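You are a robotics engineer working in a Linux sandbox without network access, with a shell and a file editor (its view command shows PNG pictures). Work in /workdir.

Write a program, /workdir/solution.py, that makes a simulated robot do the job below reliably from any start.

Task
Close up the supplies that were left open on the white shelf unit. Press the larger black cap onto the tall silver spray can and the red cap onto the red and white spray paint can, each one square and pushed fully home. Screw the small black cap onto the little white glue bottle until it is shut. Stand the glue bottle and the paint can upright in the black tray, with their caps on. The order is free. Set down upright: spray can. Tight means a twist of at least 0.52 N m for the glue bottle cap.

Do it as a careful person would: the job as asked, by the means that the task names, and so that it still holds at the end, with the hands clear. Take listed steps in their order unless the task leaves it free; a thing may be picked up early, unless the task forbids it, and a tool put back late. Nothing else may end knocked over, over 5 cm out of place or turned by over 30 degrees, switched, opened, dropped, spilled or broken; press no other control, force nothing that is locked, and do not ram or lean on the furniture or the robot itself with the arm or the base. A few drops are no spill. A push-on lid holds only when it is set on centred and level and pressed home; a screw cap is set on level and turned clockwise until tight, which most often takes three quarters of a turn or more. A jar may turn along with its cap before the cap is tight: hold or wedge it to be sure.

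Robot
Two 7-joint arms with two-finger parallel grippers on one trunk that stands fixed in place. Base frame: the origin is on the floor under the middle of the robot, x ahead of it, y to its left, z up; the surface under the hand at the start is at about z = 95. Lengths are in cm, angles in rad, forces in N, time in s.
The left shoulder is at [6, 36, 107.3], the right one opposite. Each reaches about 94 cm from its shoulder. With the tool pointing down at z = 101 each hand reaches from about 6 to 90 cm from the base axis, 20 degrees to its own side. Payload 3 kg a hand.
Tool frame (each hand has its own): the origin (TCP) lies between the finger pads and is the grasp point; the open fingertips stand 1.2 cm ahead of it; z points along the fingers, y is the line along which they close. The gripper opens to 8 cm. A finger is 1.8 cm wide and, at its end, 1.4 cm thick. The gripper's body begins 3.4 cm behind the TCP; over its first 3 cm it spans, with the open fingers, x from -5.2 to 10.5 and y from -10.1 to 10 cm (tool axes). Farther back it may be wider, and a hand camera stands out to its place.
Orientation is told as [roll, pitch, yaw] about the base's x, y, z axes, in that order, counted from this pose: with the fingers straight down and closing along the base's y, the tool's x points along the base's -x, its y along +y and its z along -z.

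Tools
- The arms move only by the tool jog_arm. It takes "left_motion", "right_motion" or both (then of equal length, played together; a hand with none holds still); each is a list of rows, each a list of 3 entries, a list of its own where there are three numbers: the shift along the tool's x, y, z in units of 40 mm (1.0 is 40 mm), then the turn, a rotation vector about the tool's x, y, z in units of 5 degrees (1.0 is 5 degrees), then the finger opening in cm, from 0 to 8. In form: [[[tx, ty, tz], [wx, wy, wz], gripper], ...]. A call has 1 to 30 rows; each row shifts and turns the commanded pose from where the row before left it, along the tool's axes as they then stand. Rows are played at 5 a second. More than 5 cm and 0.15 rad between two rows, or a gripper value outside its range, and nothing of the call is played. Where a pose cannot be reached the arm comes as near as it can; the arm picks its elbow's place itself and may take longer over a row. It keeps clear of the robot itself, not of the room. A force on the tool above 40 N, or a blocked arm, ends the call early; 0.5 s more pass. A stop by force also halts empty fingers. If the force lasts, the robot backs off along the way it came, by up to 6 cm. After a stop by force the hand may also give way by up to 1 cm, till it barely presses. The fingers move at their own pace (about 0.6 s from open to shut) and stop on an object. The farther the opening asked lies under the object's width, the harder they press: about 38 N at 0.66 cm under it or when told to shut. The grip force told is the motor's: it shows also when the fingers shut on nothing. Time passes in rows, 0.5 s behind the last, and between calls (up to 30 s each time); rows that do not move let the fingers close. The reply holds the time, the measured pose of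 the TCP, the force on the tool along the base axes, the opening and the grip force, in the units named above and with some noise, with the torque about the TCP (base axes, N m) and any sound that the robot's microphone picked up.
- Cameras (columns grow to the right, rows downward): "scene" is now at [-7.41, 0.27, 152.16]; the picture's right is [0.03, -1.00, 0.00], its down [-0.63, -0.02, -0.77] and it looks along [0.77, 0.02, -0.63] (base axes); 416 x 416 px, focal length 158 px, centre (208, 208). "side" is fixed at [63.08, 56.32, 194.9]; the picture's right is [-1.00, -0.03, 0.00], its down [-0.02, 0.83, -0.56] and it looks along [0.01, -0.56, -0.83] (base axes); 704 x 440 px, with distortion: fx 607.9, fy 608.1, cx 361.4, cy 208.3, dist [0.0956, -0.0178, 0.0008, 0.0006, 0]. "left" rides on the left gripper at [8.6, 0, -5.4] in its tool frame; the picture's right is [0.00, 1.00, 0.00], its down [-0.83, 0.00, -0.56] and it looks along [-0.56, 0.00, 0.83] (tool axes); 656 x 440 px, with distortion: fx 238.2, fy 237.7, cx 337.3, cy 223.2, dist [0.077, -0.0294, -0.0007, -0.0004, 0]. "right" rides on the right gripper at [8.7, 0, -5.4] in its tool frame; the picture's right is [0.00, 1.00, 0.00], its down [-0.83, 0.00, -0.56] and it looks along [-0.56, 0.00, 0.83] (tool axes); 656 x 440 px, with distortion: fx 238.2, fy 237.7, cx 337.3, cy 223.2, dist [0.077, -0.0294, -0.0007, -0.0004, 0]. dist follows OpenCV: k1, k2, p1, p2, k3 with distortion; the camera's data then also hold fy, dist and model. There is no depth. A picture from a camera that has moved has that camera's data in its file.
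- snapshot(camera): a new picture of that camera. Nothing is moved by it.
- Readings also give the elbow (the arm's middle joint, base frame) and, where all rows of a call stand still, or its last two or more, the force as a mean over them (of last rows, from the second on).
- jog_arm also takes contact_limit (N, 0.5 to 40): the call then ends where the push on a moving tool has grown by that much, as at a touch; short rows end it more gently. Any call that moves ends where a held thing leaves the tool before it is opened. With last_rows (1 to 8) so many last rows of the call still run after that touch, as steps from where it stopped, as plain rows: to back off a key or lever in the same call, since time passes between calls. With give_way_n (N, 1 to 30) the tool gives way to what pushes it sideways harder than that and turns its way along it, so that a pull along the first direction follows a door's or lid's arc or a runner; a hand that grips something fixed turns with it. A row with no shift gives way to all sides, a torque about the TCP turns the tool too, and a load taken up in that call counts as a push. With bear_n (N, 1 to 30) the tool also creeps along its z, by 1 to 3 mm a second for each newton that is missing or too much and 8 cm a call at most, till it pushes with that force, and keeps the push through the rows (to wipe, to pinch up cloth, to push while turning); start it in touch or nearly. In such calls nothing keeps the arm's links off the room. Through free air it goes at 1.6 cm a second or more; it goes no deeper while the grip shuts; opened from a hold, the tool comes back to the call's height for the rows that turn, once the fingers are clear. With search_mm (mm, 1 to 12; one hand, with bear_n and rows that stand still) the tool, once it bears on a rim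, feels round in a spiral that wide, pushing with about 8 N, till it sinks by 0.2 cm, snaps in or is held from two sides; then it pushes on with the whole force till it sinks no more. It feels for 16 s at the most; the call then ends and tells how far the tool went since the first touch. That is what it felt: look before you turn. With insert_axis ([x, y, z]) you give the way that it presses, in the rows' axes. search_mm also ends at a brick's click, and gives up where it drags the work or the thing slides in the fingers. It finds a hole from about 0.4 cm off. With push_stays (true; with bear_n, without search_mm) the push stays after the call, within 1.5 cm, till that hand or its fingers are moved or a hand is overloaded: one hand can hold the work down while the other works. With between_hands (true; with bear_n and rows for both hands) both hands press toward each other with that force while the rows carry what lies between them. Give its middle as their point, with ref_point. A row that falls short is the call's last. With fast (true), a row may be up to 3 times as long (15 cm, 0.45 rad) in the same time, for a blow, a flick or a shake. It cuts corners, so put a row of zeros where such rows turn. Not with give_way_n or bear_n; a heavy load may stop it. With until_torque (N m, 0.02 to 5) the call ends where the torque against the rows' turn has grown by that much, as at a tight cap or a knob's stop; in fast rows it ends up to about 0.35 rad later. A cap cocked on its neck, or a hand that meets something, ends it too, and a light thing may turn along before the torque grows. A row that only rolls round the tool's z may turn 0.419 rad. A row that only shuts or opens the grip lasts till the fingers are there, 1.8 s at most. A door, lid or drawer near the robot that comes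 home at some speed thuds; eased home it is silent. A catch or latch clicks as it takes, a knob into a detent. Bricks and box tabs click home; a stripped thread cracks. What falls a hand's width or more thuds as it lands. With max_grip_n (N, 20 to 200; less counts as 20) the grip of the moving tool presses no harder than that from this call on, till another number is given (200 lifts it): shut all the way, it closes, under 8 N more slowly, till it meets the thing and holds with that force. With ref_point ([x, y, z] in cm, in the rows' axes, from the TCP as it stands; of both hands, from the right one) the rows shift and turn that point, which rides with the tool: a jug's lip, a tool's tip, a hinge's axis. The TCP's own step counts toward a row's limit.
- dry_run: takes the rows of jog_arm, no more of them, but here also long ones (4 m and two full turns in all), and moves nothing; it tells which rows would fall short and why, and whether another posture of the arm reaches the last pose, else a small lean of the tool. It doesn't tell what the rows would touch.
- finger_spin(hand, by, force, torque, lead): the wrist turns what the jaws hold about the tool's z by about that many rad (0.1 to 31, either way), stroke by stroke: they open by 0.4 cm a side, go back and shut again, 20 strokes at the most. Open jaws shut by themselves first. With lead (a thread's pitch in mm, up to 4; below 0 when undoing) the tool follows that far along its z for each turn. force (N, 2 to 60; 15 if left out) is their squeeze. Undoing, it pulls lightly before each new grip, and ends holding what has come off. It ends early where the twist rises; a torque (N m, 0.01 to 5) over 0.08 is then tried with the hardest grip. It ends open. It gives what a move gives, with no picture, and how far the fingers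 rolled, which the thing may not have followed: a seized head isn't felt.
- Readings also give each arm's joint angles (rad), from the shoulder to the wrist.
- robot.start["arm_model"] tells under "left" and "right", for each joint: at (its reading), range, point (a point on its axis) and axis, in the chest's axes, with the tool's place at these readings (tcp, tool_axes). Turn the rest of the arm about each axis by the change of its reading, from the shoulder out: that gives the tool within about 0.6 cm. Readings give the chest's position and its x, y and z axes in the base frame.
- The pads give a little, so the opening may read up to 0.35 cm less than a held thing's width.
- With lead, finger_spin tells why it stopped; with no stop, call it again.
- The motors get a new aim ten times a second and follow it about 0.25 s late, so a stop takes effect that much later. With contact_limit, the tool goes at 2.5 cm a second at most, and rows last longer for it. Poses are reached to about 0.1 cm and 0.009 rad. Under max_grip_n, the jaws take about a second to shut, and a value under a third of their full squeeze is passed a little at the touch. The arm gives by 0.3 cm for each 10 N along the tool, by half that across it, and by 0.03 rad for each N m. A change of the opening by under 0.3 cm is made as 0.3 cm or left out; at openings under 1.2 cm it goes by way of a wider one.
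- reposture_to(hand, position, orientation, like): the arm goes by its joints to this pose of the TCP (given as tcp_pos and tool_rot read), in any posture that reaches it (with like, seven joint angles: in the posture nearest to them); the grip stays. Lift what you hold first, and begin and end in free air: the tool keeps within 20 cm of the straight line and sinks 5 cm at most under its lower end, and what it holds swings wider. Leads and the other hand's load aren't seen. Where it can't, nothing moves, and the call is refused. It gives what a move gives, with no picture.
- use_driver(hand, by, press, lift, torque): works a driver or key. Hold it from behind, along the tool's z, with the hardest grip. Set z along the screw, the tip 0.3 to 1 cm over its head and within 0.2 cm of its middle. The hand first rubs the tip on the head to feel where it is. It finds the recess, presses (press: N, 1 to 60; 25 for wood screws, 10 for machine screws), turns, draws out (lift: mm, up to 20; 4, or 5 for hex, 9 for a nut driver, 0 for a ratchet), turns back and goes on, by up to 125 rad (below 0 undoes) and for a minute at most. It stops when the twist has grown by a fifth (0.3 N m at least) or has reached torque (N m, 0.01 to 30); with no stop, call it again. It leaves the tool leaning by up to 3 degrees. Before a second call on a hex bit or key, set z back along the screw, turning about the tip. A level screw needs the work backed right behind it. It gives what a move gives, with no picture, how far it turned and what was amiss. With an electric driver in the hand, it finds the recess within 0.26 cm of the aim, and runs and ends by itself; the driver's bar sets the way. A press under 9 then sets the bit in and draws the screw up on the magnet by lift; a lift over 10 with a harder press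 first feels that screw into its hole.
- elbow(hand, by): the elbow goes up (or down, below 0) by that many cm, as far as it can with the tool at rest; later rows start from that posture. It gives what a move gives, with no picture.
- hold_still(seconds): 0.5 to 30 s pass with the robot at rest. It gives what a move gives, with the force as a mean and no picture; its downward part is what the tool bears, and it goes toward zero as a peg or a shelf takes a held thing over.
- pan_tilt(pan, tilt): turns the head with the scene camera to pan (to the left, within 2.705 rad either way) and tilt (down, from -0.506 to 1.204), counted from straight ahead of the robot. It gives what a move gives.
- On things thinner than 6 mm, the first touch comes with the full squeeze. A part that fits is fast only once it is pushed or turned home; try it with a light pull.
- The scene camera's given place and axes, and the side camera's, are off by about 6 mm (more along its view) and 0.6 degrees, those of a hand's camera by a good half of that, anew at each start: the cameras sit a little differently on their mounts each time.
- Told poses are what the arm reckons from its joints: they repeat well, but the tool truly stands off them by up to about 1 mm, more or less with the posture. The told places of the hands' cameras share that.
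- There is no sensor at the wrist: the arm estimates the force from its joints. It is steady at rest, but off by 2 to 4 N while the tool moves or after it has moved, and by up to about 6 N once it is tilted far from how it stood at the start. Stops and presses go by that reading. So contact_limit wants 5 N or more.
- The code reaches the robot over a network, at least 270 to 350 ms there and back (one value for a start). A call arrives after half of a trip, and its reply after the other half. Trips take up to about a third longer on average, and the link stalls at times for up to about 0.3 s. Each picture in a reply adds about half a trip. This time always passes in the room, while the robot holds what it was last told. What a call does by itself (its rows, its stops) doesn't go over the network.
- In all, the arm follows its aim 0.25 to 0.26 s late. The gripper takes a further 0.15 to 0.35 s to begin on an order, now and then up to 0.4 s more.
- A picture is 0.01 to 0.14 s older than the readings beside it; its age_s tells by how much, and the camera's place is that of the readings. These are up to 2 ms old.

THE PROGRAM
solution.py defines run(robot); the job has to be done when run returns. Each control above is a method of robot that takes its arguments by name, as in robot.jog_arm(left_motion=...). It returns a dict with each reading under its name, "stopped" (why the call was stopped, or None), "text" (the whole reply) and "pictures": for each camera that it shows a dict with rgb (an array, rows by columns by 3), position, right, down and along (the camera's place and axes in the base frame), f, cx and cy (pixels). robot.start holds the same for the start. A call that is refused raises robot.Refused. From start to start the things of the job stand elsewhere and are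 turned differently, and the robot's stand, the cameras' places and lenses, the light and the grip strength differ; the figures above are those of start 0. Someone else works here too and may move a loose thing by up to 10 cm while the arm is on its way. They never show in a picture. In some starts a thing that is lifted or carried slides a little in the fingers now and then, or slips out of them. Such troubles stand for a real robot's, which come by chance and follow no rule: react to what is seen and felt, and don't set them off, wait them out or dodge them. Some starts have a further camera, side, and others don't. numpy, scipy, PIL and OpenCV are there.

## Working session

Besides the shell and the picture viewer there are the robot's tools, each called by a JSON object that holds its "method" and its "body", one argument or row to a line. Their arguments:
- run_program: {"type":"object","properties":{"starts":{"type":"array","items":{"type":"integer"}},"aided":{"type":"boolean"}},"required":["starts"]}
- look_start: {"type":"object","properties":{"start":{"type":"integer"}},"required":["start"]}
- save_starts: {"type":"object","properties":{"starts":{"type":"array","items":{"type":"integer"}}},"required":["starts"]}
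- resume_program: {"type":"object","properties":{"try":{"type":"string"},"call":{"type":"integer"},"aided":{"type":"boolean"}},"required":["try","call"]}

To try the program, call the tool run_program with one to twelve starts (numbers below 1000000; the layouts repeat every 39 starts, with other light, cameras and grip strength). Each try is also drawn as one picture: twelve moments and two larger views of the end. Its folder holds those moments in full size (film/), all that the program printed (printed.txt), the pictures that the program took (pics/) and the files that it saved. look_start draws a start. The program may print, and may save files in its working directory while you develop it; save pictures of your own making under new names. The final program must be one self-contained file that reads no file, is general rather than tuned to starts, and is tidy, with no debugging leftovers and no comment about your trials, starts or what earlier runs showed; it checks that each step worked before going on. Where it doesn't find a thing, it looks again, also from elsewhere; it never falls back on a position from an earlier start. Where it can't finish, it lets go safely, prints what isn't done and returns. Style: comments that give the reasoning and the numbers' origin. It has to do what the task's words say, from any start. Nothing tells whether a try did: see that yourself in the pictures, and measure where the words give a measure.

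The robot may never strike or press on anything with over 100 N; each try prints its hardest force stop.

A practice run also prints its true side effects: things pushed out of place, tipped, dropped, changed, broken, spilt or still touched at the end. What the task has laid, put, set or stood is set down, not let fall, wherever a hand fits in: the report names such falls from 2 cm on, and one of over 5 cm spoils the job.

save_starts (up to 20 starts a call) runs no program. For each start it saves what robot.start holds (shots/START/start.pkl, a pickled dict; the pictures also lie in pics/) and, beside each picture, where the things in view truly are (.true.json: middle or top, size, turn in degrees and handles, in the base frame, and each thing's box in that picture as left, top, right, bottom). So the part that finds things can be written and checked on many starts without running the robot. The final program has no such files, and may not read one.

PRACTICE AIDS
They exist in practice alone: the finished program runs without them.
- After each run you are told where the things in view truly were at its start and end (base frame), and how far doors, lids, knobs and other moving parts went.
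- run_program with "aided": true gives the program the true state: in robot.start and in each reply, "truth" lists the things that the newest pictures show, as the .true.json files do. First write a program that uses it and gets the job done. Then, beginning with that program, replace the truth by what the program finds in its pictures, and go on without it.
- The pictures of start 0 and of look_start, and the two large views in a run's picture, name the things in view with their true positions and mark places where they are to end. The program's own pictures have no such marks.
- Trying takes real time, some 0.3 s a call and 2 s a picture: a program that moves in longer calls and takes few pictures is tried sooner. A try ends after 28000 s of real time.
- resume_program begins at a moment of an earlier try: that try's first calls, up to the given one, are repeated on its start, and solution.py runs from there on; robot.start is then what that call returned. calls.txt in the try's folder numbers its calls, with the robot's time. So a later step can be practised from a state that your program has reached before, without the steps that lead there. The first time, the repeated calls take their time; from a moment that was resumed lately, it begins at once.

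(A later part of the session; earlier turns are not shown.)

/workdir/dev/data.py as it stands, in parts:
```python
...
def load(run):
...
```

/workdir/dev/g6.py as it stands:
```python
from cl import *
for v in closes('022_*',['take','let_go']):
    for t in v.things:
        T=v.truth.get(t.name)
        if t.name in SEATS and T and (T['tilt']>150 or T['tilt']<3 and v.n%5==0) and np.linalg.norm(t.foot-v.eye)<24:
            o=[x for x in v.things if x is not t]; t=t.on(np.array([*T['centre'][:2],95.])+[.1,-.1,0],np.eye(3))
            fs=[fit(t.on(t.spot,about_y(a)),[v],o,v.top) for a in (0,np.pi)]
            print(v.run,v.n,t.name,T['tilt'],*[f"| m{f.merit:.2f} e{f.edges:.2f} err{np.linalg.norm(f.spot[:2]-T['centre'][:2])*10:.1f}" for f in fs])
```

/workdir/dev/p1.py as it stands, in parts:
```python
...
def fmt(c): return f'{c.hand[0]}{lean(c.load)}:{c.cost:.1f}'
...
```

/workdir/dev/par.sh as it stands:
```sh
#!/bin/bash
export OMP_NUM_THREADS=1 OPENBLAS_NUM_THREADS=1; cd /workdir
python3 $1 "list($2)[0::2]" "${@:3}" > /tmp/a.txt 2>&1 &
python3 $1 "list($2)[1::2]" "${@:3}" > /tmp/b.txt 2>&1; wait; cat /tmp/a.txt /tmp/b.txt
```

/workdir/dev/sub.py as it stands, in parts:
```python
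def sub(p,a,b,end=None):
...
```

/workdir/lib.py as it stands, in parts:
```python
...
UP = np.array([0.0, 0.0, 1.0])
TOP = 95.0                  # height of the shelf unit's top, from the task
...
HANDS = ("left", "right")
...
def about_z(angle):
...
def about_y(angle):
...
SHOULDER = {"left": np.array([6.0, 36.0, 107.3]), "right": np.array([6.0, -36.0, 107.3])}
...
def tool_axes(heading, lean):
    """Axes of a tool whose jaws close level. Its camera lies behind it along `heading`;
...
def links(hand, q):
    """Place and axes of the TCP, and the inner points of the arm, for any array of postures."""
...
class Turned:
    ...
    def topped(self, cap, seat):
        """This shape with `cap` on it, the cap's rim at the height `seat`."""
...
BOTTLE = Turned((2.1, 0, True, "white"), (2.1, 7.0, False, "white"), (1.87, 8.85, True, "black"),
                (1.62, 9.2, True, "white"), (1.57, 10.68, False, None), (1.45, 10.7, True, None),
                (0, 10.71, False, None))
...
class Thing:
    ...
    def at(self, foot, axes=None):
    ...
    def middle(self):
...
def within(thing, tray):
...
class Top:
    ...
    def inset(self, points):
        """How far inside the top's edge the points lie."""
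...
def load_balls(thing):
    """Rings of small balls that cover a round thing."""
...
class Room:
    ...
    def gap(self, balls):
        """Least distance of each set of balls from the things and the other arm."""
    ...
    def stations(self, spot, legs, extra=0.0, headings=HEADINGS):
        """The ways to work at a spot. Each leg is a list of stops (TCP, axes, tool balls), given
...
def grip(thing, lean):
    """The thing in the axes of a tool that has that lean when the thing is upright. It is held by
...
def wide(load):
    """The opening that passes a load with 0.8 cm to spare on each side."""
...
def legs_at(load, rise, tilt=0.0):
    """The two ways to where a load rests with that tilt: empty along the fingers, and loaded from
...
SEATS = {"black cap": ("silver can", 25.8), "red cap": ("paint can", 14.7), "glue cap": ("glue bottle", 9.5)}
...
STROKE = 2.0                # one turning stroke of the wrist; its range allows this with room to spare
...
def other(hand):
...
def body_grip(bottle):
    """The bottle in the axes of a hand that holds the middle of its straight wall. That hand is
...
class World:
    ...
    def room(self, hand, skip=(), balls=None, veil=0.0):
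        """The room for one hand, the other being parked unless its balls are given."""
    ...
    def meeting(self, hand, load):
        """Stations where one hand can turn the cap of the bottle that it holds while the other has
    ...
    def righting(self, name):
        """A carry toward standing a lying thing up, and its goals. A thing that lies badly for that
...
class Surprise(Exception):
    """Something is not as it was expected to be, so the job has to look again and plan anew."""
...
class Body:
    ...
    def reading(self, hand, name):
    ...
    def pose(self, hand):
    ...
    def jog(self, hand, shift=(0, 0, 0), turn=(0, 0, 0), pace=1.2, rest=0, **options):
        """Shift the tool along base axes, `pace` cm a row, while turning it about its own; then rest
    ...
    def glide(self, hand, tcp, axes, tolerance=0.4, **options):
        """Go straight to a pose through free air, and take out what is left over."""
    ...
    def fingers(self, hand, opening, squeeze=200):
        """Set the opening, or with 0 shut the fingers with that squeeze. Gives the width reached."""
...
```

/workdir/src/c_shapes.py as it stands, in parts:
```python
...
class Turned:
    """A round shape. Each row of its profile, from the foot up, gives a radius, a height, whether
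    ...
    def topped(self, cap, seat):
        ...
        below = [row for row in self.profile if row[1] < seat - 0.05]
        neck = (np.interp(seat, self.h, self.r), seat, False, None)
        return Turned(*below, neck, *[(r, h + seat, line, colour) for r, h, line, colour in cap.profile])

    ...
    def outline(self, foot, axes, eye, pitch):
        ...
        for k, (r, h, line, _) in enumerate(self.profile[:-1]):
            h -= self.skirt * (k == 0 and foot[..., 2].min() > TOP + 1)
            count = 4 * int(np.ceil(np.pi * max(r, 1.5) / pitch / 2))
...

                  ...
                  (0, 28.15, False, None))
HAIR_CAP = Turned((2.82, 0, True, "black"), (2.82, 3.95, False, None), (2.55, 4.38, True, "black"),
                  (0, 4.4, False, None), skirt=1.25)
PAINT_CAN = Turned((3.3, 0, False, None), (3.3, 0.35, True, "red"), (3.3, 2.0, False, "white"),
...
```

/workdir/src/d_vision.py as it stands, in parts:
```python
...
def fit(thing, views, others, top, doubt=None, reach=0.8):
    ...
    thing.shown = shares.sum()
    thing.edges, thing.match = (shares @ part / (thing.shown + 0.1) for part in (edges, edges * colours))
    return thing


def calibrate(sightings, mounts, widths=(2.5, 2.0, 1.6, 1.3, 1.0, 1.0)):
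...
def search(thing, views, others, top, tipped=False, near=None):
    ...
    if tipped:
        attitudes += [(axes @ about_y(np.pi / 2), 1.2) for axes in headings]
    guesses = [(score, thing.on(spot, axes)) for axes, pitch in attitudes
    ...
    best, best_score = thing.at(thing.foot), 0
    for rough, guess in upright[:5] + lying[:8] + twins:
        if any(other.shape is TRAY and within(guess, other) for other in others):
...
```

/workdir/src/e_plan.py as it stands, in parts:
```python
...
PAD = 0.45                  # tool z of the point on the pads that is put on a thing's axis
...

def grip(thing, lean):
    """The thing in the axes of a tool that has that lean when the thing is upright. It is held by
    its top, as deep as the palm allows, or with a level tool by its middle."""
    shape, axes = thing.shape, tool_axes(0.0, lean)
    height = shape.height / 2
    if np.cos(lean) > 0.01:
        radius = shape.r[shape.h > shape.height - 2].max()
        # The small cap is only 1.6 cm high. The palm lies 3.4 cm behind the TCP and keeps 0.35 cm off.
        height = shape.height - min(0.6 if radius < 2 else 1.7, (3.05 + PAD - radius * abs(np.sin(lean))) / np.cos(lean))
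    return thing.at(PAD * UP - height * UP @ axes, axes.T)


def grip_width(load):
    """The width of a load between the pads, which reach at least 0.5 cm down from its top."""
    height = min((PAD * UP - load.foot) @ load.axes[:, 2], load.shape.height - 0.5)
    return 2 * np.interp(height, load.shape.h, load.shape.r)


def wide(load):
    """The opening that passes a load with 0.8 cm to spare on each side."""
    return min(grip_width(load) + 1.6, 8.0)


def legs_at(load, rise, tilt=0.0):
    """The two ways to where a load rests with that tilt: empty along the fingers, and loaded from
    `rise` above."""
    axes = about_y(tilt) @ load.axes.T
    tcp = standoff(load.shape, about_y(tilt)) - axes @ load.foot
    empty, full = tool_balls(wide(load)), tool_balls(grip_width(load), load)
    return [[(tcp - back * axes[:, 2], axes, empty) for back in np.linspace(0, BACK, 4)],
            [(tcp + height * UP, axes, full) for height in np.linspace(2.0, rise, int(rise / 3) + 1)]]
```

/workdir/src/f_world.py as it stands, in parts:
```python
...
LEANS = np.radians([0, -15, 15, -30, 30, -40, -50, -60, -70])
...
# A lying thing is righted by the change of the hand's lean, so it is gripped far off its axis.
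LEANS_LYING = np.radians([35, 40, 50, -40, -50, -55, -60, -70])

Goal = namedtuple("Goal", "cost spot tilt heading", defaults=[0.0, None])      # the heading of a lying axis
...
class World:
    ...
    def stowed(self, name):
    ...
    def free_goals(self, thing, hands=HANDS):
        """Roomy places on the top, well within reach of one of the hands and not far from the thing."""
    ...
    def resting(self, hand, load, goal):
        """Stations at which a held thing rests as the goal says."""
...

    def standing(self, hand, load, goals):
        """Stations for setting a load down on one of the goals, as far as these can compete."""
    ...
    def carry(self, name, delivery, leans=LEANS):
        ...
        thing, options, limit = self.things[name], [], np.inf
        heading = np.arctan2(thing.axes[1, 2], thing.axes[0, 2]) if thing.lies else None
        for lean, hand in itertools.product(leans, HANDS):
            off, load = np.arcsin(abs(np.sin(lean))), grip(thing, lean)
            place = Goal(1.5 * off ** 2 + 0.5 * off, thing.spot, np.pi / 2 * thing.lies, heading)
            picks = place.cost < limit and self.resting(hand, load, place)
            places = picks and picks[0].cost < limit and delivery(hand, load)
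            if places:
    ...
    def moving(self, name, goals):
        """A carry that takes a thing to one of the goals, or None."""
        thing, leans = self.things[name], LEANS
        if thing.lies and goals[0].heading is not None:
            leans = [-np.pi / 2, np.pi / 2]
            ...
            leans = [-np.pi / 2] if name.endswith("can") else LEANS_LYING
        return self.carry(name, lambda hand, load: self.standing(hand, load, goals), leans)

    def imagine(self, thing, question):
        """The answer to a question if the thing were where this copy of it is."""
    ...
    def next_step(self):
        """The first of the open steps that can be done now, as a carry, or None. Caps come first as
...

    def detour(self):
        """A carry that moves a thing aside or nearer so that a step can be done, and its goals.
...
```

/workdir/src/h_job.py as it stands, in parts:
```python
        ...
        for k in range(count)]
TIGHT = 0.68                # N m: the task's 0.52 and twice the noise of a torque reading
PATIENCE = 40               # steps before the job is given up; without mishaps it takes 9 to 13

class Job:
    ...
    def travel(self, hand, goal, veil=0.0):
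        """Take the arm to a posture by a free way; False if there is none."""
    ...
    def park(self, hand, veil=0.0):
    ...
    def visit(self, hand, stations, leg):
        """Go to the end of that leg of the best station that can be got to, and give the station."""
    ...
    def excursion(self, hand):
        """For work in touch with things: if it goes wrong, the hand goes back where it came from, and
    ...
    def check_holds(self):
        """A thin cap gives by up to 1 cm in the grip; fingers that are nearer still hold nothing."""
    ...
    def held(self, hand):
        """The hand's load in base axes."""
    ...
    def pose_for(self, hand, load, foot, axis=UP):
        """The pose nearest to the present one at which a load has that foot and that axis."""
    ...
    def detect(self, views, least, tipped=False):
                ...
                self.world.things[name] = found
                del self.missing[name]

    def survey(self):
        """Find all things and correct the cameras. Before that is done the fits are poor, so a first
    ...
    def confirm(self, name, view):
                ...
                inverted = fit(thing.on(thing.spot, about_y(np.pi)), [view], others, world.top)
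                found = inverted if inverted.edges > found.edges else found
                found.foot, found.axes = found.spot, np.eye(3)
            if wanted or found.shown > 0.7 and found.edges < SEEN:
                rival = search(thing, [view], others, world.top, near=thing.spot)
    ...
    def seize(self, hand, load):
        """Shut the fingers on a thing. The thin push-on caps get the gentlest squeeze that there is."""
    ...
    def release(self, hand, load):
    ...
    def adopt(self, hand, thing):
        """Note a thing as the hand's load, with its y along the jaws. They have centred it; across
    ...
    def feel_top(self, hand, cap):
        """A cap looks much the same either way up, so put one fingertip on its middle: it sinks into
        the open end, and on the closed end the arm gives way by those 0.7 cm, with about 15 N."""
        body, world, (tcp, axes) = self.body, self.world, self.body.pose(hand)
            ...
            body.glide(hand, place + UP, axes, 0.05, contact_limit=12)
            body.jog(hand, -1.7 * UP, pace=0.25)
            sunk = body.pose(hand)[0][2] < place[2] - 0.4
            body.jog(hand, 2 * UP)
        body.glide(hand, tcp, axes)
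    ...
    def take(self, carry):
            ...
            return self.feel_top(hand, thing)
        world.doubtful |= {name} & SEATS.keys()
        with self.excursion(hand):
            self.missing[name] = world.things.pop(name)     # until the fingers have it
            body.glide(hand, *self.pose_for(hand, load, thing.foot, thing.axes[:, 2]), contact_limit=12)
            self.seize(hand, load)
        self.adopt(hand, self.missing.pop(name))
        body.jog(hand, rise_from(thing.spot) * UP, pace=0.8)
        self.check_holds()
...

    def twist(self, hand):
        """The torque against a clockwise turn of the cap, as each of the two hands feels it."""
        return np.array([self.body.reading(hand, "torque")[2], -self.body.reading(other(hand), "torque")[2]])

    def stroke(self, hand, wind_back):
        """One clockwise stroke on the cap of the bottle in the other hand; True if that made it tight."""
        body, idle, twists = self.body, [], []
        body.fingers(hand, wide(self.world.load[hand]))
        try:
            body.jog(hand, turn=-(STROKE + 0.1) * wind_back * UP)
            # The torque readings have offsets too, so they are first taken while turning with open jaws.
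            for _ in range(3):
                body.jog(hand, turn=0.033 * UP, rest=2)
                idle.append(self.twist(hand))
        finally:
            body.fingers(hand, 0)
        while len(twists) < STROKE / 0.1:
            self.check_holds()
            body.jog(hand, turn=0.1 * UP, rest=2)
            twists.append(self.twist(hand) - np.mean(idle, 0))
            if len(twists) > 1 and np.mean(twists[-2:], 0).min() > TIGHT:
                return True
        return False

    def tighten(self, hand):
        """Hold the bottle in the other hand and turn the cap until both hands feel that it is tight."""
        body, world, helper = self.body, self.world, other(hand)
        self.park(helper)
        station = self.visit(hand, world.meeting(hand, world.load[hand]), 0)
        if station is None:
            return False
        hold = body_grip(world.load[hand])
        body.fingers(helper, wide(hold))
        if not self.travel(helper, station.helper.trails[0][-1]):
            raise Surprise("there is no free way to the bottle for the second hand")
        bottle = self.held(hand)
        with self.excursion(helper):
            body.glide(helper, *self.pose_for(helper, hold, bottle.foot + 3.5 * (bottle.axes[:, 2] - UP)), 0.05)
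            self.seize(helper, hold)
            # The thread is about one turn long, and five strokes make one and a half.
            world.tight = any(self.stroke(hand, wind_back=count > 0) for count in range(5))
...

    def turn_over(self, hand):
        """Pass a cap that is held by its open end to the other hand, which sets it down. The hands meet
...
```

```bash
cd /workdir; cat > dev/tw2.py <<'EOF'
import sys,re,glob,numpy as np
R=[]
for d in sorted(glob.glob('/workdir/runs/02[0-3]_*')):
    on=False; E=[]; idle=[]; F=[]; closed=False; S=[]
    for l in open(d+'/log.txt'):
        if l.startswith('== tighten'): on=not E; hand=l.split()[2][0]; continue
        if l.startswith('==') or l.startswith('!!'): on=False
        m=re.match(r'#(\d+) jog (\w) t\S+ p\[.*?\] F\[(.*?)\] Tz(\S+),(\S+) w([\d.]+),([\d.]+)(.*)',l)
        if on and m and m[2]==hand:
            t=np.array([float(m[4]),-float(m[5]),*eval(m[3])[:2]])
            if float(m[6])>4.5: idle=([] if closed else idle)+[t]; closed=False
            elif not closed: closed=True; base=np.mean(idle[-3:],0)
            else: x=t-base; E.append(x[:2]@[2/3,1/3]); F.append(np.hypot(*x[2:]))
    if not E: continue
    E=np.array(E); F=np.array(F); rise=np.argmax(E>.35); hit=[k for k in range(len(E)) if E[k]>.66 or (E[:k+1]>.52).sum()>=4]
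    k=hit[0] if hit else len(E)-1
    print(d[-11:].replace('_start','_'),f'free{E[:rise-2].max():.2f} F{F[:k+1].max():.0f} +{k-rise}/{len(E)-1-rise}',*[f'{e*100:.0f}' for e in E[rise-1:k+1]],'' if hit else 'NOHIT',end=' || ')
    R.append(1)
    if len(R)%2==0: print()
EOF
python3 dev/tw2.py
```

```text
020_10 free0.13 F2 +2/2 32 55 65 86  || 020_11 free0.09 F4 +2/3 22 42 56 76  || 
020_12 free0.07 F4 +4/4 22 43 58 64 58 92  || 020_13 free0.25 F4 +4/9 30 38 3 51 48 69  || 
020_15 free0.16 F3 +1/2 31 61 77  || /020_2 free0.16 F4 +4/9 12 39 45 39 54 82  || 
020_22 free0.26 F5 +3/10 32 58 57 53 57  || /020_5 free0.08 F3 +3/7 32 45 42 31 67  || 
/020_6 free0.13 F6 +2/2 24 55 64 78  || /020_7 free0.23 F5 +2/5 17 39 65 70  || 
/020_9 free0.08 F3 +3/6 10 37 54 63 79  || 021_12 free0.14 F7 +2/3 31 58 60 75  || 
/021_5 free0.16 F3 +5/5 16 35 56 28 65 64 86  || /021_6 free0.12 F6 +4/6 10 40 51 54 63 73  || 
022_16 free0.12 F3 +4/5 19 36 62 64 54 75  || 022_17 free0.06 F3 +2/2 35 55 66 87  || 
022_20 free0.10 F4 +1/7 22 49 76  || 022_21 free0.17 F5 +3/6 29 44 53 62 72  || 
022_23 free0.09 F6 +1/2 13 50 73  || 022_24 free0.02 F5 +2/4 10 38 54 73  || 
022_28 free0.13 F5 +2/5 33 62 58 67  || 022_33 free0.13 F5 +1/7 27 49 70  || 
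023_16 free0.09 F2 +1/11 17 46 69  || 023_18 free0.15 F2 +2/5 24 43 53 78  || 
023_19 free0.14 F5 +6/6 24 53 61 27 34 52 60 80  || 023_25 free0.26 F7 +1/30 5 65 68  || 
023_26 free0.15 F3 +2/3 22 36 57 74  || 023_27 free0.18 F5 +2/4 20 44 51 69  || 
023_30 free0.13 F3 +3/13 16 43 57 29 68  || 023_34 free0.09 F3 +2/5 10 38 64 69  || 
023_35 free0.22 F4 +7/19 9 41 30 15 61 51 43 57 70  || 023_36 free0.09 F4 +2/3 16 43 60 79  || 
023_37 free0.06 F6 +3/4 24 43 30 50 68  || 023_38 free0.04 F3 +1/2 34 48 75  || 
```

```bash
cd /workdir && for s in 27 34; do echo "-- $s"; grep "^== \(take\|turn\|put\|find\|press\)\|SURPRISE\|FAULT" runs/023_start$s/log.txt | sed 's/ cost.*//; s/== //' | cut -c1-50 | tr '\n' '|' | cut -c1-800; echo; for n in $(grep -n "SURPRISE stopped\|SURPRISE the black" runs/023_start$s/log.txt | cut -d: -f1); do sed -n "$((n-5)),$((n-1))p" runs/023_start$s/log.txt | sed -E 's/ t[0-9.]+ / /; s/, /,/g; s/Tz\S+ //' | cut -c1-140; echo; done; done
```

```text
-- 27
FAULT lay:black cap|take black cap left lean30|!! SURPRISE stopped (left hand): the held thing le|FAULT done|find_missing|take black cap right lean-90|take black cap right lean-55|take red cap right lean-0|press_cap right|take black cap right lean-0|FAULT? inverted False 0|take black cap right lean-30|press_cap right|take glue cap right lean-0|!! SURPRISE false set_down|put_aside right|take glue bottle right lean-40|take paint can right lean-40|

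#32 jog l p[50.46,11.23,98.18] F[-2.5,-0.6,0.4] w7.2,0.0
#33 jog l p[50.49,11.25,98.19] F[-2.8,-0.4,-0.2] w4.96,17.6
#34 jog l p[50.51,11.23,101.68] F[-2.1,0.7,-0.9] w4.96,17.2 <black cap in hand [0.15,-0.03,1.05]t0>
== set_down left
#35 rep l p[51.23,17.04,101.55] F[-2.8,-0.4,-0.2] w4.02,0.0 STOP stopped (left hand): the held thing left the tool; the commanded pose is no

-- 34
FAULT invert:black cap|take black cap left lean-0|turn_over left|put_aside right|FAULT done|find_missing|take black cap right lean35|!! SURPRISE stopped in row 1 (right hand): the hel|find_missing|take red cap left lean-15|press_cap left|take black cap right lean-0|FAULT? inverted True 180|take black cap right lean-0|turn_over right|put_aside left|take black cap left lean-0|FAULT? inverted True 0|take black cap left lean-0|turn_over left|put_aside right|take black cap right lean-0|FAULT? inverted True 180|take black cap right lean-0|turn_over right|put_aside left|take black cap left lean-0|FAULT? inverted False 0|take black cap left lean-30|press_cap left|!! SURPRISE stopped (left hand): the held thing le|find_missing|take black cap left lean-0|FAULT? inverted True 180|take black cap left 

#103 rep r p[60.86,-12.26,107.58] F[0.7,1.2,0.6] w4.9,17.6
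#104 rep r p[60.88,-12.21,101.63] F[0.8,1.3,2.6] w4.88,0.1 <black cap in hand [0.26,0.02,3.78]t116>
#105 snap right <black cap in hand [-0.31,-0.02,4.06]t127>
== lower right
#106 jog r p[60.92,-12.27,101.51] F[1.0,-0.7,1.9] w1.95,0.4 STOP stopped in row 1 (right hand): the held thing left the tool; the commanded 

#323 jog l p[58.7,24.09,98.03] F[-0.2,-0.1,-0.2] w7.2,0.0
#324 jog l p[58.68,24.09,98.01] F[-0.1,-0.1,0.1] w4.97,17.2
#325 jog l p[58.65,24.07,101.51] F[0.0,-0.4,-2.7] w4.95,18.1 <black cap in hand [-0.19,-0.02,0.83]t0>
== press_cap left
#326 rep l p[67.8,16.53,118.16] F[-0.1,-0.1,0.1] w3.85,0.1 HEARD thud STOP stopped (left hand): the held thing left the tool; the commanded 
```

```bash
cd /workdir && for r in 023_start34 023_start16 023_start18 023_start19 023_start30; do grep -B9 "FAULT? inverted" runs/$r/log.txt | awk -v r=$r '/FIT confirm/{f=$3" "$4" "$(NF-4)$(NF-3)$(NF-2)$(NF-1)} /jog/{a[++n]=$7 $10 $13} /FAULT\?/{print substr(r,10),$3,$4,a[n-3],a[n-2],a[n-1]}'; done | cut -c1-150; n=$(grep -n "FAULT? inverted True 0" runs/023_start34/log.txt | cut -d: -f1); sed -n "$((n-10)),$((n))p" runs/023_start34/log.txt | sed -E 's/ t[0-9.]+ / /; s/, /,/g; s/Tz\S+ //' | cut -c1-140; python3 dev/g9.py 023_start34 023_start16 2>&1 | grep 1.25
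```

```text
34 True 180 101.61]-0.1] 99.92]0.6] 101.91]0.4]
34 True 0 101.6]0.6] 100.11]6.1] 101.94]-0.4]
34 True 180 101.59]-0.4] 99.93]0.1] 101.98]-0.4]
34 False 0 101.55]0.0] 100.29]9.5] 101.91]-1.8]
34 True 180 101.62]0.4] 99.93]1.0] 101.88]-1.7]
34 False 0 101.62]0.6] 100.41]8.8] 101.92]0.0]
16 True 180 101.61]-0.5] 99.92]0.9] 101.9]0.9]
16 False 0 101.67]0.1] 100.23]7.3] 101.96]0.7]
18 True 180 102.31]1.8] 100.69]0.7] 102.69]-1.4]
18 False 0 102.27]0.3] 101.1]6.6] 102.68]-1.1]
19 False 0 101.56]-2.9] 100.47]10.3] 101.8]-3.2]
30 True 179 102.25]-0.6] 100.65]0.8] 102.63]-0.8]
30 False 0 102.38]1.2] 101.2]9.7] 102.66]0.4]
#219 rep l p[58.97,23.96,105.7] F[-0.1,-1.1,1.3] w7.22,0.1
#220 snap left
   FIT confirm black cap m0.64 e0.65 s1.00 moved[0.0,-0.0,0.0] err[0.3,-0.1,0.0]mm tilt0.0/0
   FIT confirm black cap m0.31 e0.33 s1.00 moved[0.3,0.8,0.0] err[0.6,0.7,0.0]mm tilt180.0/0
== feel_top left
#221 jog l p[58.96,23.98,105.69] F[-0.1,-0.9,1.0] w2.95,0.1
#222 jog l p[56.82,24.59,101.6] F[0.1,0.0,0.6] w2.95,0.1
#223 jog l p[56.78,24.57,100.11] F[-1.3,-0.1,6.1] w2.95,0.0
#224 jog l p[56.83,24.57,101.94] F[-2.2,0.1,-0.4] w2.95,0.0
#225 jog l p[58.93,23.91,105.61] F[-1.5,-1.1,-0.1] w2.95,0.1
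FAULT? inverted True 0
023_start34 64 10 1.25 tilt 180 yaw 115.0 m0.41 e0.42 err [ 2.4 -7.   6.2] axis [-0.05 -1.    0.  ]
023_start34 111 10 1.25 tilt 180 yaw -180.0 m0.34 e0.42 err [ 1.2 -0.4  0. ] axis [0. 0. 1.]
023_start34 330 10 1.25 tilt 180 yaw 95.0 m0.39 e0.48 err [1.7 2.3 0. ] axis [0. 0. 1.]
023_start16 71 9 1.25 tilt 180 yaw -178.0 m0.40 e0.51 err [0.4 4.5 0. ] axis [0. 0. 1.]
```

```bash
cd /workdir && cat > /tmp/ed.py <<'EOF'
import sys; sys.path.insert(0,'dev')
from sub import sub
H='src/h_job.py'; C='src/c_shapes.py'; V='src/d_vision.py'
sub(C,"h -= self.skirt * (k == 0 and foot","h -= self.skirt * (h == 0 and foot")
sub(C,'''HAIR_CAP = Turned((2.82, 0, True, "black"), (2.82, 3.95, False, None), (2.55, 4.38, True, "black"),
                  (0, 4.4, False, None), skirt=1.25)''','''HAIR_CAP = Turned((0, 0, False, "black"), (2.82, 0, True, "black"), (2.82, 3.95, False, None),
                  (2.55, 4.38, True, "black"), (0, 4.4, False, None), skirt=1.25)''')
sub(C,"for r, h, line, colour in cap.profile])","for r, h, line, colour in cap.profile if r or h])")
sub(V,'''    thing.edges, thing.match = (shares @ part / (thing.shown + 0.1) for part in (edges, edges * colours))
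''','''    thing.edges, thing.match = (shares @ part / (thing.shown + 0.1) for part in (edges, edges * colours))
    if thing.axes[2, 2] < -0.5:     # whether it really is upside down is left to the fingers to find out
        thing.foot, thing.axes = thing.spot, np.eye(3)
''')
sub(V,"attitudes += [(axes @ about_y(np.pi / 2), 1.2) for axes in headings]","attitudes += [(axes @ about_y(np.pi / 2), 1.2) for axes in headings] + [(about_y(np.pi), 0.8)]")
sub(V,"upright[:5] + lying[:8]","upright[:6] + lying[:8]")
sub(H,'''                found = inverted if inverted.edges > found.edges else found
                found.foot, found.axes = found.spot, np.eye(3)
''','''                found = inverted if inverted.edges > found.edges else found
''')
sub(H,'''        the open end, and on the closed end the arm gives way by those 0.7 cm, with about 15 N."""''',
'''        the open end by 1 cm, while the closed end holds it back by 0.4 cm or more, with about 15 N."""''')
sub(H,'''            body.jog(hand, -1.7 * UP, pace=0.25)
            sunk = body.pose(hand)[0][2] < place[2] - 0.4
''','''            body.jog(hand, -2 * UP, pace=0.25)
            sunk = body.pose(hand)[0][2] < place[2] - 0.8
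''')
sub(H,'''TIGHT = 0.68                # N m: the task's 0.52 and twice the noise of a torque reading
''','''TIGHT = 0.52                # N m, from the task
TWIST_NOISE = 0.07          # N m: the scatter of the twist while the cap still turns freely
''')
sub(H,'''    def twist(self, hand):''','''    def twist(self, hand):
        """The torque against a clockwise turn of the cap, and the force across it. The hand that turns
        has twice the say of the one that holds, whose reading drifts as it is pushed about."""
        turning, holding = (self.body.reading(who, "torque")[2] for who in (hand, other(hand)))
        return np.r_[(2 * turning - holding) / 3, self.body.reading(hand, "mean force")[:2]]

    def stroke(self, hand, wind_back, twists):
        """One clockwise stroke on the cap of the bottle in the other hand, which adds to the list of
        twists felt. True if the turning has to end, as the cap is tight or the fingers are slipping."""
        body, idle = self.body, []
        body.fingers(hand, wide(self.world.load[hand]))
        try:
            body.jog(hand, turn=-(STROKE + 0.1) * wind_back * UP)
            # The readings have offsets too, so they are first taken while turning with open jaws.
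            for _ in range(3):
                body.jog(hand, turn=0.033 * UP, rest=2)
                idle.append(self.twist(hand))
        finally:
            body.fingers(hand, 0)
        for _ in range(round(STROKE / 0.1)):
            self.check_holds()
            body.jog(hand, turn=0.1 * UP, rest=2)
            twist, *across = self.twist(hand) - np.mean(idle, 0)
            twists.append(twist)
            if self.world.tight:        # this step was for good measure
                return True
            self.world.tight = twist > TIGHT + 2 * TWIST_NOISE or (np.array(twists) > TIGHT).sum() > 3
            # The twist rises by 0.2 N m a step. If it stalls, or the bottle is dragged aside, the
            # fingers are slipping, and in the end they would roll the bottle out from between them.
            if max(twists[:-10], default=0) > 5 * TWIST_NOISE or np.hypot(*across) > 9:
                return True
        return self.world.tight

    def tighten(self, hand):
        """Hold the bottle in the other hand and turn the cap until it is tight; False if it is not."""
        body, world, helper = self.body, self.world, other(hand)
        self.park(helper)
        station = self.visit(hand, world.meeting(hand, world.load[hand]), 0)
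        if station is None:
            return False
        hold = body_grip(world.load[hand])
        body.fingers(helper, wide(hold))
        if not self.travel(helper, station.helper.trails[0][-1]):
            raise Surprise("there is no free way to the bottle for the second hand")
        bottle, twists = self.held(hand), []
        with self.excursion(helper):
            body.glide(helper, *self.pose_for(helper, hold, bottle.foot + 3.5 * (bottle.axes[:, 2] - UP)), 0.05)
            self.seize(helper, hold)
            # The thread is about one turn long, and five strokes make one and a half.
            for count in range(5):
                if self.stroke(hand, count > 0, twists):
                    break
        self.release(helper, hold)
        self.park(helper)
        return world.tight

''',end='    def turn_over(')
EOF
python3 /tmp/ed.py; ./build.sh; python3 dev/g9.py 023_start34 023_start16 022_start16 022_start33 021_start6 023_start27 2>&1 | grep " 1.25 "; python3 dev/g6.py 2>&1 | grep "black" | sort -k5,5n | head -5;  grep "^== \(take\|turn\|put\|find\|press\)\|SURPRISE\|FAULT" runs/023_start19/log.txt | sed 's/ cost.*//; s/== //' | cut -c1-50 | tr '\n' '|' | cut -c1-700
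```

```text
023_start34 64 10 1.25 tilt 180 yaw 115.0 m0.57 e0.70 err [-0.9 -0.1  0. ] axis [0. 0. 1.]
023_start34 111 10 1.25 tilt 180 yaw -180.0 m0.58 e0.71 err [-1.3 -0.9  0. ] axis [0. 0. 1.]
023_start34 330 10 1.25 tilt 180 yaw 95.0 m0.62 e0.76 err [-0.4 -1.3  0. ] axis [0. 0. 1.]
023_start16 71 9 1.25 tilt 180 yaw -178.0 m0.59 e0.76 err [-0.8  0.5  0. ] axis [0. 0. 1.]
022_start16 164 9 1.25 tilt 180 yaw -67.0 m0.55 e0.65 err [ 0.2 -0.3  0. ] axis [0. 0. 1.]
022_start16 201 8 1.25 tilt 180 yaw -67.0 m0.57 e0.64 err [0.2 0.1 0. ] axis [0. 0. 1.]
022_start33 66 10 1.25 tilt 0 yaw -60.0 m0.77 e0.79 err [-0.3 -0.3  0. ] axis [0. 0. 1.]
021_start6 129 9 1.25 tilt 0 yaw -45.0 m0.70 e0.78 err [ 0.5 -0.6  0. ] axis [0. 0. 1.]
023_start27 38 10 1.25 tilt 92 yaw -132.0 m0.69 e0.75 err [-1.8 -0.7 -0.8] axis [-0.72  0.69  0.  ]
022_start16 35 black cap 0 | m0.32 e0.77 err0.6 | m0.16 e0.39 err1.1
022_start18 430 black cap 0 | m0.01 e0.52 err0.3 | m0.01 e0.52 err2.5
022_start23 200 black cap 0 | m0.30 e0.61 err1.9 | m0.14 e0.28 err1.6
022_start16 122 black cap 180 | m0.05 e0.30 err4.0 | m0.09 e0.54 err1.9
022_start16 161 black cap 180 | m0.11 e0.29 err3.9 | m0.19 e0.47 err3.4
FAULT invert:glue cap|FAULT impossible glue cap|FAULT done|find_missing|take red cap right lean-0|press_cap right|take black cap left lean-40|press_cap left|!! SURPRISE false press_cap|put_aside left|take black cap left lean-0|FAULT? inverted False 0|take black cap left lean-15|press_cap left|take paint can right lean30|take glue bottle right lean15|take glue cap right lean-0|!! SURPRISE false set_down|put_aside right|take glue bottle right lean30|
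```

```bash
cd /workdir; tail -22 runs/023_start26/log.txt | grep -v "^#" | cut -c1-120 | head -5; grep "^   glue bottle" runs/023_start26/log.txt | tail -1; cat > dev/p2.py <<'EOF'
from p1 import *
# random fallen things: can they be righted?
def fallen(s,name,rng):
    w=world(s)
    if name=='glue bottle':
        w.things[name].shape=BOTTLE.topped(w.things.pop('glue cap').shape,9.5); w.started=w.tight=True
        for c in('red cap','black cap'): b=w.things[SEATS[c][0]]; b.shape=b.shape.topped(w.things.pop(c).shape,SEATS[c][1])
    t=w.things[name]; to=w.things[SEATS[name][0]].spot if name in SEATS else w.things['tray'].spot
    while True:
        p=t.spot+rng.uniform(0,.8)*(to-t.spot)+[*rng.normal(0,4,2),0]; p[2]=TOP; a=rng.uniform(0,6.28); g=t.on(p,about_z(a)@about_y(np.pi/2))
        if w.top.inset(p)>3 and w.room('left',[name]).gap(load_balls(g))>0 and not within(g,w.things['tray']): break
    w.things[name]=g; return w
if __name__=='__main__':
  for s in eval(sys.argv[1]):
    out=[]
    for name in sys.argv[2].split(','):
        w=fallen(s,name,np.random.default_rng(s)); t0=time.time(); c,g=w.righting(name); t=w.things[name]
        out.append(f"{name}:{(fmt(c)+('L' if g[0].heading is not None else '')) if c else 'NONE'} gap{w.room('left',[name]).gap(load_balls(t)):.0f} r{cdist([t.spot],list(SHOULDER.values())).min():.0f} {time.time()-t0:.0f}s")
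    print(s,' | '.join(out),flush=True)
EOF
timeout 560 dev/par.sh dev/p2.py "range(20)" "glue bottle,red cap,glue cap"
```

```text
   FIT confirm tray m0.79 e0.80 s0.65 moved[0.7, -0.5, 0.0] err[0.3, 0.3, 0.0]mm tilt0.0/0
== lower right
== let_go right
   FIT confirm paint can m0.32 e0.68 s1.00 moved[0.3, 3.5, 0.0] err[0.5, -0.0, 0.5]mm tilt0.0/0
real 2277s cpu 205s
   glue bottle [70.4, -25.0] m0.44 s10.9 err[0.4, 0.2, 0.6]mm tilt0.0/0
0 glue bottle:r90:6.8L gap2 r71 9s | red cap:NONE gap0 r65 0s | glue cap:l-90:11.0L gap5 r56 40s
2 glue bottle:r90:6.2L gap4 r66 10s | red cap:l-50:3.5 gap7 r53 7s | glue cap:l-90:9.4L gap8 r52 12s
4 glue bottle:NONE gap3 r79 0s | red cap:NONE gap2 r51 0s | glue cap:NONE gap2 r69 0s
6 glue bottle:NONE gap6 r83 0s | red cap:l-55:4.8 gap4 r63 4s | glue cap:NONE gap2 r63 0s
8 glue bottle:r35:3.0 gap6 r59 4s | red cap:l35:3.4 gap7 r45 4s | glue cap:NONE gap3 r53 0s
10 glue bottle:r40:6.8 gap1 r68 3s | red cap:NONE gap1 r52 0s | glue cap:NONE gap4 r50 0s
12 glue bottle:r90:5.7L gap2 r72 6s | red cap:l-90:5.9L gap6 r56 10s | glue cap:r90:5.6L gap12 r63 10s
14 glue bottle:NONE gap3 r75 0s | red cap:r35:4.7 gap4 r32 3s | glue cap:NONE gap1 r54 0s
16 glue bottle:r-90:6.4L gap4 r53 13s | red cap:l-70:7.7 gap2 r63 5s | glue cap:NONE gap4 r55 0s
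18 glue bottle:NONE gap1 r66 0s | red cap:r-70:9.1 gap4 r49 7s | glue cap:NONE gap3 r49 0s
1 glue bottle:r-70:5.1 gap8 r73 5s | red cap:r90:8.7L gap4 r60 13s | glue cap:r-60:6.4 gap9 r60 6s
3 glue bottle:r-90:8.3L gap16 r56 8s | red cap:NONE gap3 r60 0s | glue cap:NONE gap3 r47 0s
5 glue bottle:NONE gap2 r72 0s | red cap:r35:5.3 gap2 r55 6s | glue cap:NONE gap2 r62 0s
7 glue bottle:NONE gap1 r60 0s | red cap:l-50:3.7 gap4 r57 6s | glue cap:r35:4.9 gap2 r53 5s
9 glue bottle:r90:5.6L gap14 r66 7s | red cap:r35:4.9 gap5 r64 7s | glue cap:r40:3.0 gap4 r64 4s
11 glue bottle:NONE gap3 r82 0s | red cap:l-70:6.3 gap9 r57 7s | glue cap:l90:9.8L gap7 r68 13s
13 glue bottle:NONE gap1 r80 0s | red cap:l-70:5.4 gap7 r49 4s | glue cap:l-60:5.8 gap11 r64 6s
15 glue bottle:NONE gap1 r81 0s | red cap:r90:8.2L gap4 r60 9s | glue cap:NONE gap5 r64 0s
17 glue bottle:r90:6.0L gap6 r67 13s | red cap:l35:3.3 gap6 r53 7s | glue cap:NONE gap2 r64 0s
19 glue bottle:NONE gap1 r79 0s | red cap:l-90:11.5L gap3 r59 7s | glue cap:NONE gap2 r62 0s
```

```bash
cd /workdir && cat > dev/p3.py <<'EOF'
from p2 import *
def picks(w,name,leans,skews,skip=()):
    t=w.things[name]; h=np.arctan2(t.axes[1,2],t.axes[0,2])
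    for lean in np.radians(leans):
        load=grip(t,lean)
        for hand in HANDS:
            for side in(1,-1):
                legs=legs_at(load,3.5,side*np.pi/2)
                if legs[0][0][1][2,2]<.01 and w.room(hand,[name,*skip]).stations(t.spot,legs,0,h+(side<0)*np.pi+np.radians(skews)): return True
    return False
import collections
S=collections.defaultdict(list)
for s in eval(sys.argv[1]):
    for name in ('glue bottle','red cap','glue cap'):
      for seed in (0,1):
        w=fallen(s,name,np.random.default_rng(s+100*seed)); L0=[90,-90,35,40,50,-40,-50,-55,-60,-70]
        L1=L0+[70,110,-110]+([130,-130,145] if name=='glue bottle' else []); K=[0,15,-15]+([30,-30] if name=='glue bottle' else [])
        mov=[n for n in w.things if n not in('silver can','tray')]
        S[name].append([picks(w,name,[90,-90],[0]),picks(w,name,L0,[0]),picks(w,name,L1,[0]),picks(w,name,L0,K),picks(w,name,L1,K),picks(w,name,L0,[0],mov),picks(w,name,L1,K,mov),picks(w,name,L1,K,list(w.things))])
print('vertical, L0, L1, L0+skew, L1+skew, L0 cleared, L1+skew cleared, empty')
for n,a in S.items(): print(n,len(a),np.mean(a,0).round(2))
EOF
timeout 560 dev/par.sh dev/p3.py "range(39)"
```

```text
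vertical, L0, L1, L0+skew, L1+skew, L0 cleared, L1+skew cleared, empty
glue bottle 40 [0.4  0.52 0.62 0.75 0.82 0.7  0.9  1.  ]
red cap 40 [0.57 0.65 0.75 0.7  0.8  1.   1.   1.  ]
glue cap 40 [0.4  0.55 0.62 0.72 0.78 0.95 0.98 1.  ]
vertical, L0, L1, L0+skew, L1+skew, L0 cleared, L1+skew cleared, empty
glue bottle 38 [0.34 0.39 0.47 0.63 0.66 0.47 0.76 1.  ]
red cap 38 [0.5  0.58 0.68 0.71 0.82 0.97 1.   1.  ]
glue cap 38 [0.39 0.53 0.63 0.68 0.76 0.92 1.   1.  ]
```

```bash
cd /workdir && cat > /tmp/ed.py <<'EOF'
import sys; sys.path.insert(0,'dev')
from sub import sub
H='src/h_job.py'; W='src/f_world.py'; P='src/e_plan.py'
sub(P,'def grip(thing, lean):','''def grip(thing, lean):
    """The thing in the axes of a tool that has that lean when the thing is upright. It is held by
    the end that is toward the palm, as deep as that allows, or with a level tool by its middle."""
    shape, axes, cos = thing.shape, tool_axes(0.0, lean), np.cos(lean)
    height = shape.height / 2
    if abs(cos) > 0.01:
        radius = shape.r[abs(shape.h - shape.height * (cos > 0)) < 2].max()
        # The small cap is only 1.6 cm high. The palm lies 3.4 cm behind the TCP and keeps 0.35 cm off.
        depth = min(0.6 if radius < 2 else 1.7, (3.05 + PAD - radius * abs(np.sin(lean))) / abs(cos))
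        height = shape.height - depth if cos > 0 else depth
    return thing.at(PAD * UP - height * UP @ axes, axes.T)


def grip_height(load):
    """How far from its foot a load is held."""
    return (PAD * UP - load.foot) @ load.axes[:, 2]


def grip_width(load):
    """The width of a load between the pads, which reach at least 0.5 cm down from its top."""
    return 2 * np.interp(min(grip_height(load), load.shape.height - 0.5), load.shape.h, load.shape.r)


def swivelled(thing, load, angle):
    """A lying thing after jaws that came askew by that angle have shut on it and swung it round."""
    pivot = thing.foot + grip_height(load) * thing.axes[:, 2]
    return thing.at(pivot + about_z(angle) @ (thing.foot - pivot), about_z(angle) @ thing.axes)


''',end='def wide(')
sub(W,'''LEANS_LYING = np.radians([35, 40, 50, -40, -50, -55, -60, -70])
''','''LEANS_LYING = np.radians([-90, 90, 35, 40, 50, 70, 110, 130, -40, -50, -55, -60, -70, -110, -130])
SKEW = 0.3                  # open jaws still pass a lying thing if they come askew by this much
''')
sub(W,'''    def standing(self, hand''','''    def picking(self, hand, load, cost):
        """Stations for taking a thing as that load."""
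        thing = self.things[load.name]
        goals = [Goal(cost, thing.spot)]
        if thing.lies:
            heading = np.arctan2(thing.axes[1, 2], thing.axes[0, 2])
            goals = [Goal(cost + 5 * abs(skew), swivelled(thing, load, skew).spot, np.pi / 2, heading + skew)
                     for skew in (0, SKEW, -SKEW)]
        return sorted(self.standing(hand, load, goals), key=lambda station: station.cost)

    def standing(self, hand''')
sub(W,'''        heading = np.arctan2(thing.axes[1, 2], thing.axes[0, 2]) if thing.lies else None
        for lean''','''        for lean''')
sub(W,'''            place = Goal(1.5 * off ** 2 + 0.5 * off, thing.spot, np.pi / 2 * thing.lies, heading)
            picks = place.cost < limit and self.resting(hand, load, place)
''','''            awkward = 1.5 * off ** 2 + 0.5 * off
            picks = awkward < limit and self.picking(hand, load, awkward)
''')
sub(W,'''        thing, leans = self.things[name], LEANS
''','''        leans = LEANS
        if self.things[name].lies:
            # A full can is too heavy to be held out by one end.
            leans = LEANS_LYING[:2] if name.endswith("can") else LEANS_LYING
''',end='        return self.carry(name, lambda')
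sub(W,'    def detour(self):','''    def progress(self):
        """A carry that gets the job on, or None, and its goals if it is not a step of the job itself."""
        for name in [name for name, thing in self.things.items() if thing.lies]:
            carry, goals = self.righting(name)
            if carry:
                return carry, goals
        return self.next_step(), None

    def plan(self):
        """The same, but if nothing can be done as things stand, one is moved aside or nearer first.
        The silver can and the tray have no business being moved."""
        carry, goals = self.progress()
        if carry:
            return carry, goals
        for name in ("glue bottle", "paint can", "glue cap", "black cap", "red cap"):
            if name in self.things and not self.stowed(name) and not self.things[name].lies:
                thing = self.things[name]
                for goal in self.free_goals(thing)[:4]:
                    carry = self.imagine(thing.at(goal.spot), self.progress)[0] and self.moving(name, [goal])
                    if carry:
                        return carry, [goal]
        return None, None


''',end='')
sub(H,'''        world.doubtful |= {name} & SEATS.keys()
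''','''        world.doubtful |= {name} & SEATS.keys()
        if thing.lies:
            skew = np.cross(thing.axes[:, 2], body.pose(hand)[1] @ load.axes[:, 2])[2]
            thing = swivelled(thing, load, np.clip(skew, -SKEW, SKEW))
''')
sub(H,'''        self.adopt(hand, self.missing.pop(name))
''','''        del self.missing[name]
        self.adopt(hand, thing)
''')
sub('dev/p2.py','rng.uniform(0,.8)','rng.uniform(0,.5)')
sub('dev/p2.py',"if __name__=='__main__':","""def sim(w,name):
    out=[]
    for _ in range(7):
        c,goals=w.plan()
        if not c: return out+['NONE']
        n=c.load.name; t=w.things[n]; out.append(f"{'*' if goals else ''}{n[0]}{n.split()[1][2]}{fmt(c)}")
        if goals:
            g=t.on(c.place.spot,links(c.hand,c.place.trails[0][0])['axes']@c.load.axes); w.things[n]=g if g.lies else t.on(c.place.spot,np.eye(3))
            if n==name and not g.lies: return out
        elif n in SEATS:
            can,seat=SEATS[n]; b=w.things[can]; b.shape=b.shape.topped(w.things.pop(n).shape,seat)
            if n=='glue cap': w.started=w.tight=True
        else: w.things[n]=t.at(c.place.spot)
    return out+['LOOP']
if __name__=='__main__':
  for s in eval(sys.argv[1]):
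    out=[]
    for name in sys.argv[2].split(','):
        w=fallen(s,name,np.random.default_rng(s)); t0=time.time(); o=sim(w,name)
        out.append(f"{len(o)}:{o[-1]} {time.time()-t0:.0f}s")
    print(s,' | '.join(out),flush=True)
""",end='')
EOF
python3 /tmp/ed.py; ./build.sh; timeout 570 dev/par.sh dev/p2.py "range(16)" "glue bottle,red cap,glue cap"; cat /tmp/a.txt /tmp/b.txt | wc -l
```

```text
0 2:*gtl-70:6.7 14s | 2:*rpl-70:10.1 18s | 2:*gpl-60:7.4 16s
2 1:*gtr70:8.2 4s | 1:*rpl35:3.4 6s | 2:*gpl-55:8.6 18s
4 2:*gtr70:7.3 15s | 2:*rpr-70:9.1 19s | 2:*gpr40:4.9 52s
6 2:*gtr35:3.1 13s | 1:*rpl-60:4.8 6s | 1:*gpr35:3.4 5s
8 1:*gtr35:3.0 5s | 1:*rpl35:3.4 6s | 1:*gpr35:6.0 5s
10 2:*gtr70:5.2 11s | 1:*rpr-60:5.1 7s | 2:*gpr-60:5.7 28s
12 2:*gtr70:4.8 15s | 2:*rpl-70:5.0 19s | 1:*gpr-60:7.7 8s
14 1:*gtr70:7.7 5s | 1:*rpr35:8.8 5s | 1:*gpr35:6.4 5s
1 2:*gtr70:8.4 11s | 2:*rpl-55:5.6 21s | 2:*gpr35:4.5 16s
3 1:*gtr70:6.6 4s | 4:NONE 52s | 3:*gpr-55:8.9 26s
5 3:*gtr70:9.1 27s | 1:*rpr35:3.3 6s | 2:*gpr40:3.5 15s
7 1:*gtr35:5.4 4s | 1:*rpl-50:4.2 8s | 1:*gpr35:3.1 5s
9 1:*gtr-55:7.0 5s | 1:*rpr35:3.3 7s | 1:*gpr40:3.1 4s
11 2:*gtl70:8.7 18s | 1:*rpl-70:6.8 8s | 2:*gpl-55:5.7 19s
13 2:NONE 11s | 1:*rpl40:5.5 5s | 2:*gpr-55:4.7 22s
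15 3:*gtr70:4.9 24s | 1:*rpr-70:6.2 8s | 2:*gpl-60:5.1 16s
16
```

```bash
cd /workdir; python3 dev/faults.py "{34:['invert:black cap'],20:['invert:glue cap'],3:['topple:glue bottle'],5:['topple:glue bottle'],7:['drop:glue cap'],9:['drop:red cap'],10:['topple:paint can'],12:['lay:red cap']}"; python3 -c "import solution"; grep -c "" solution.py
```

```text
2005
```

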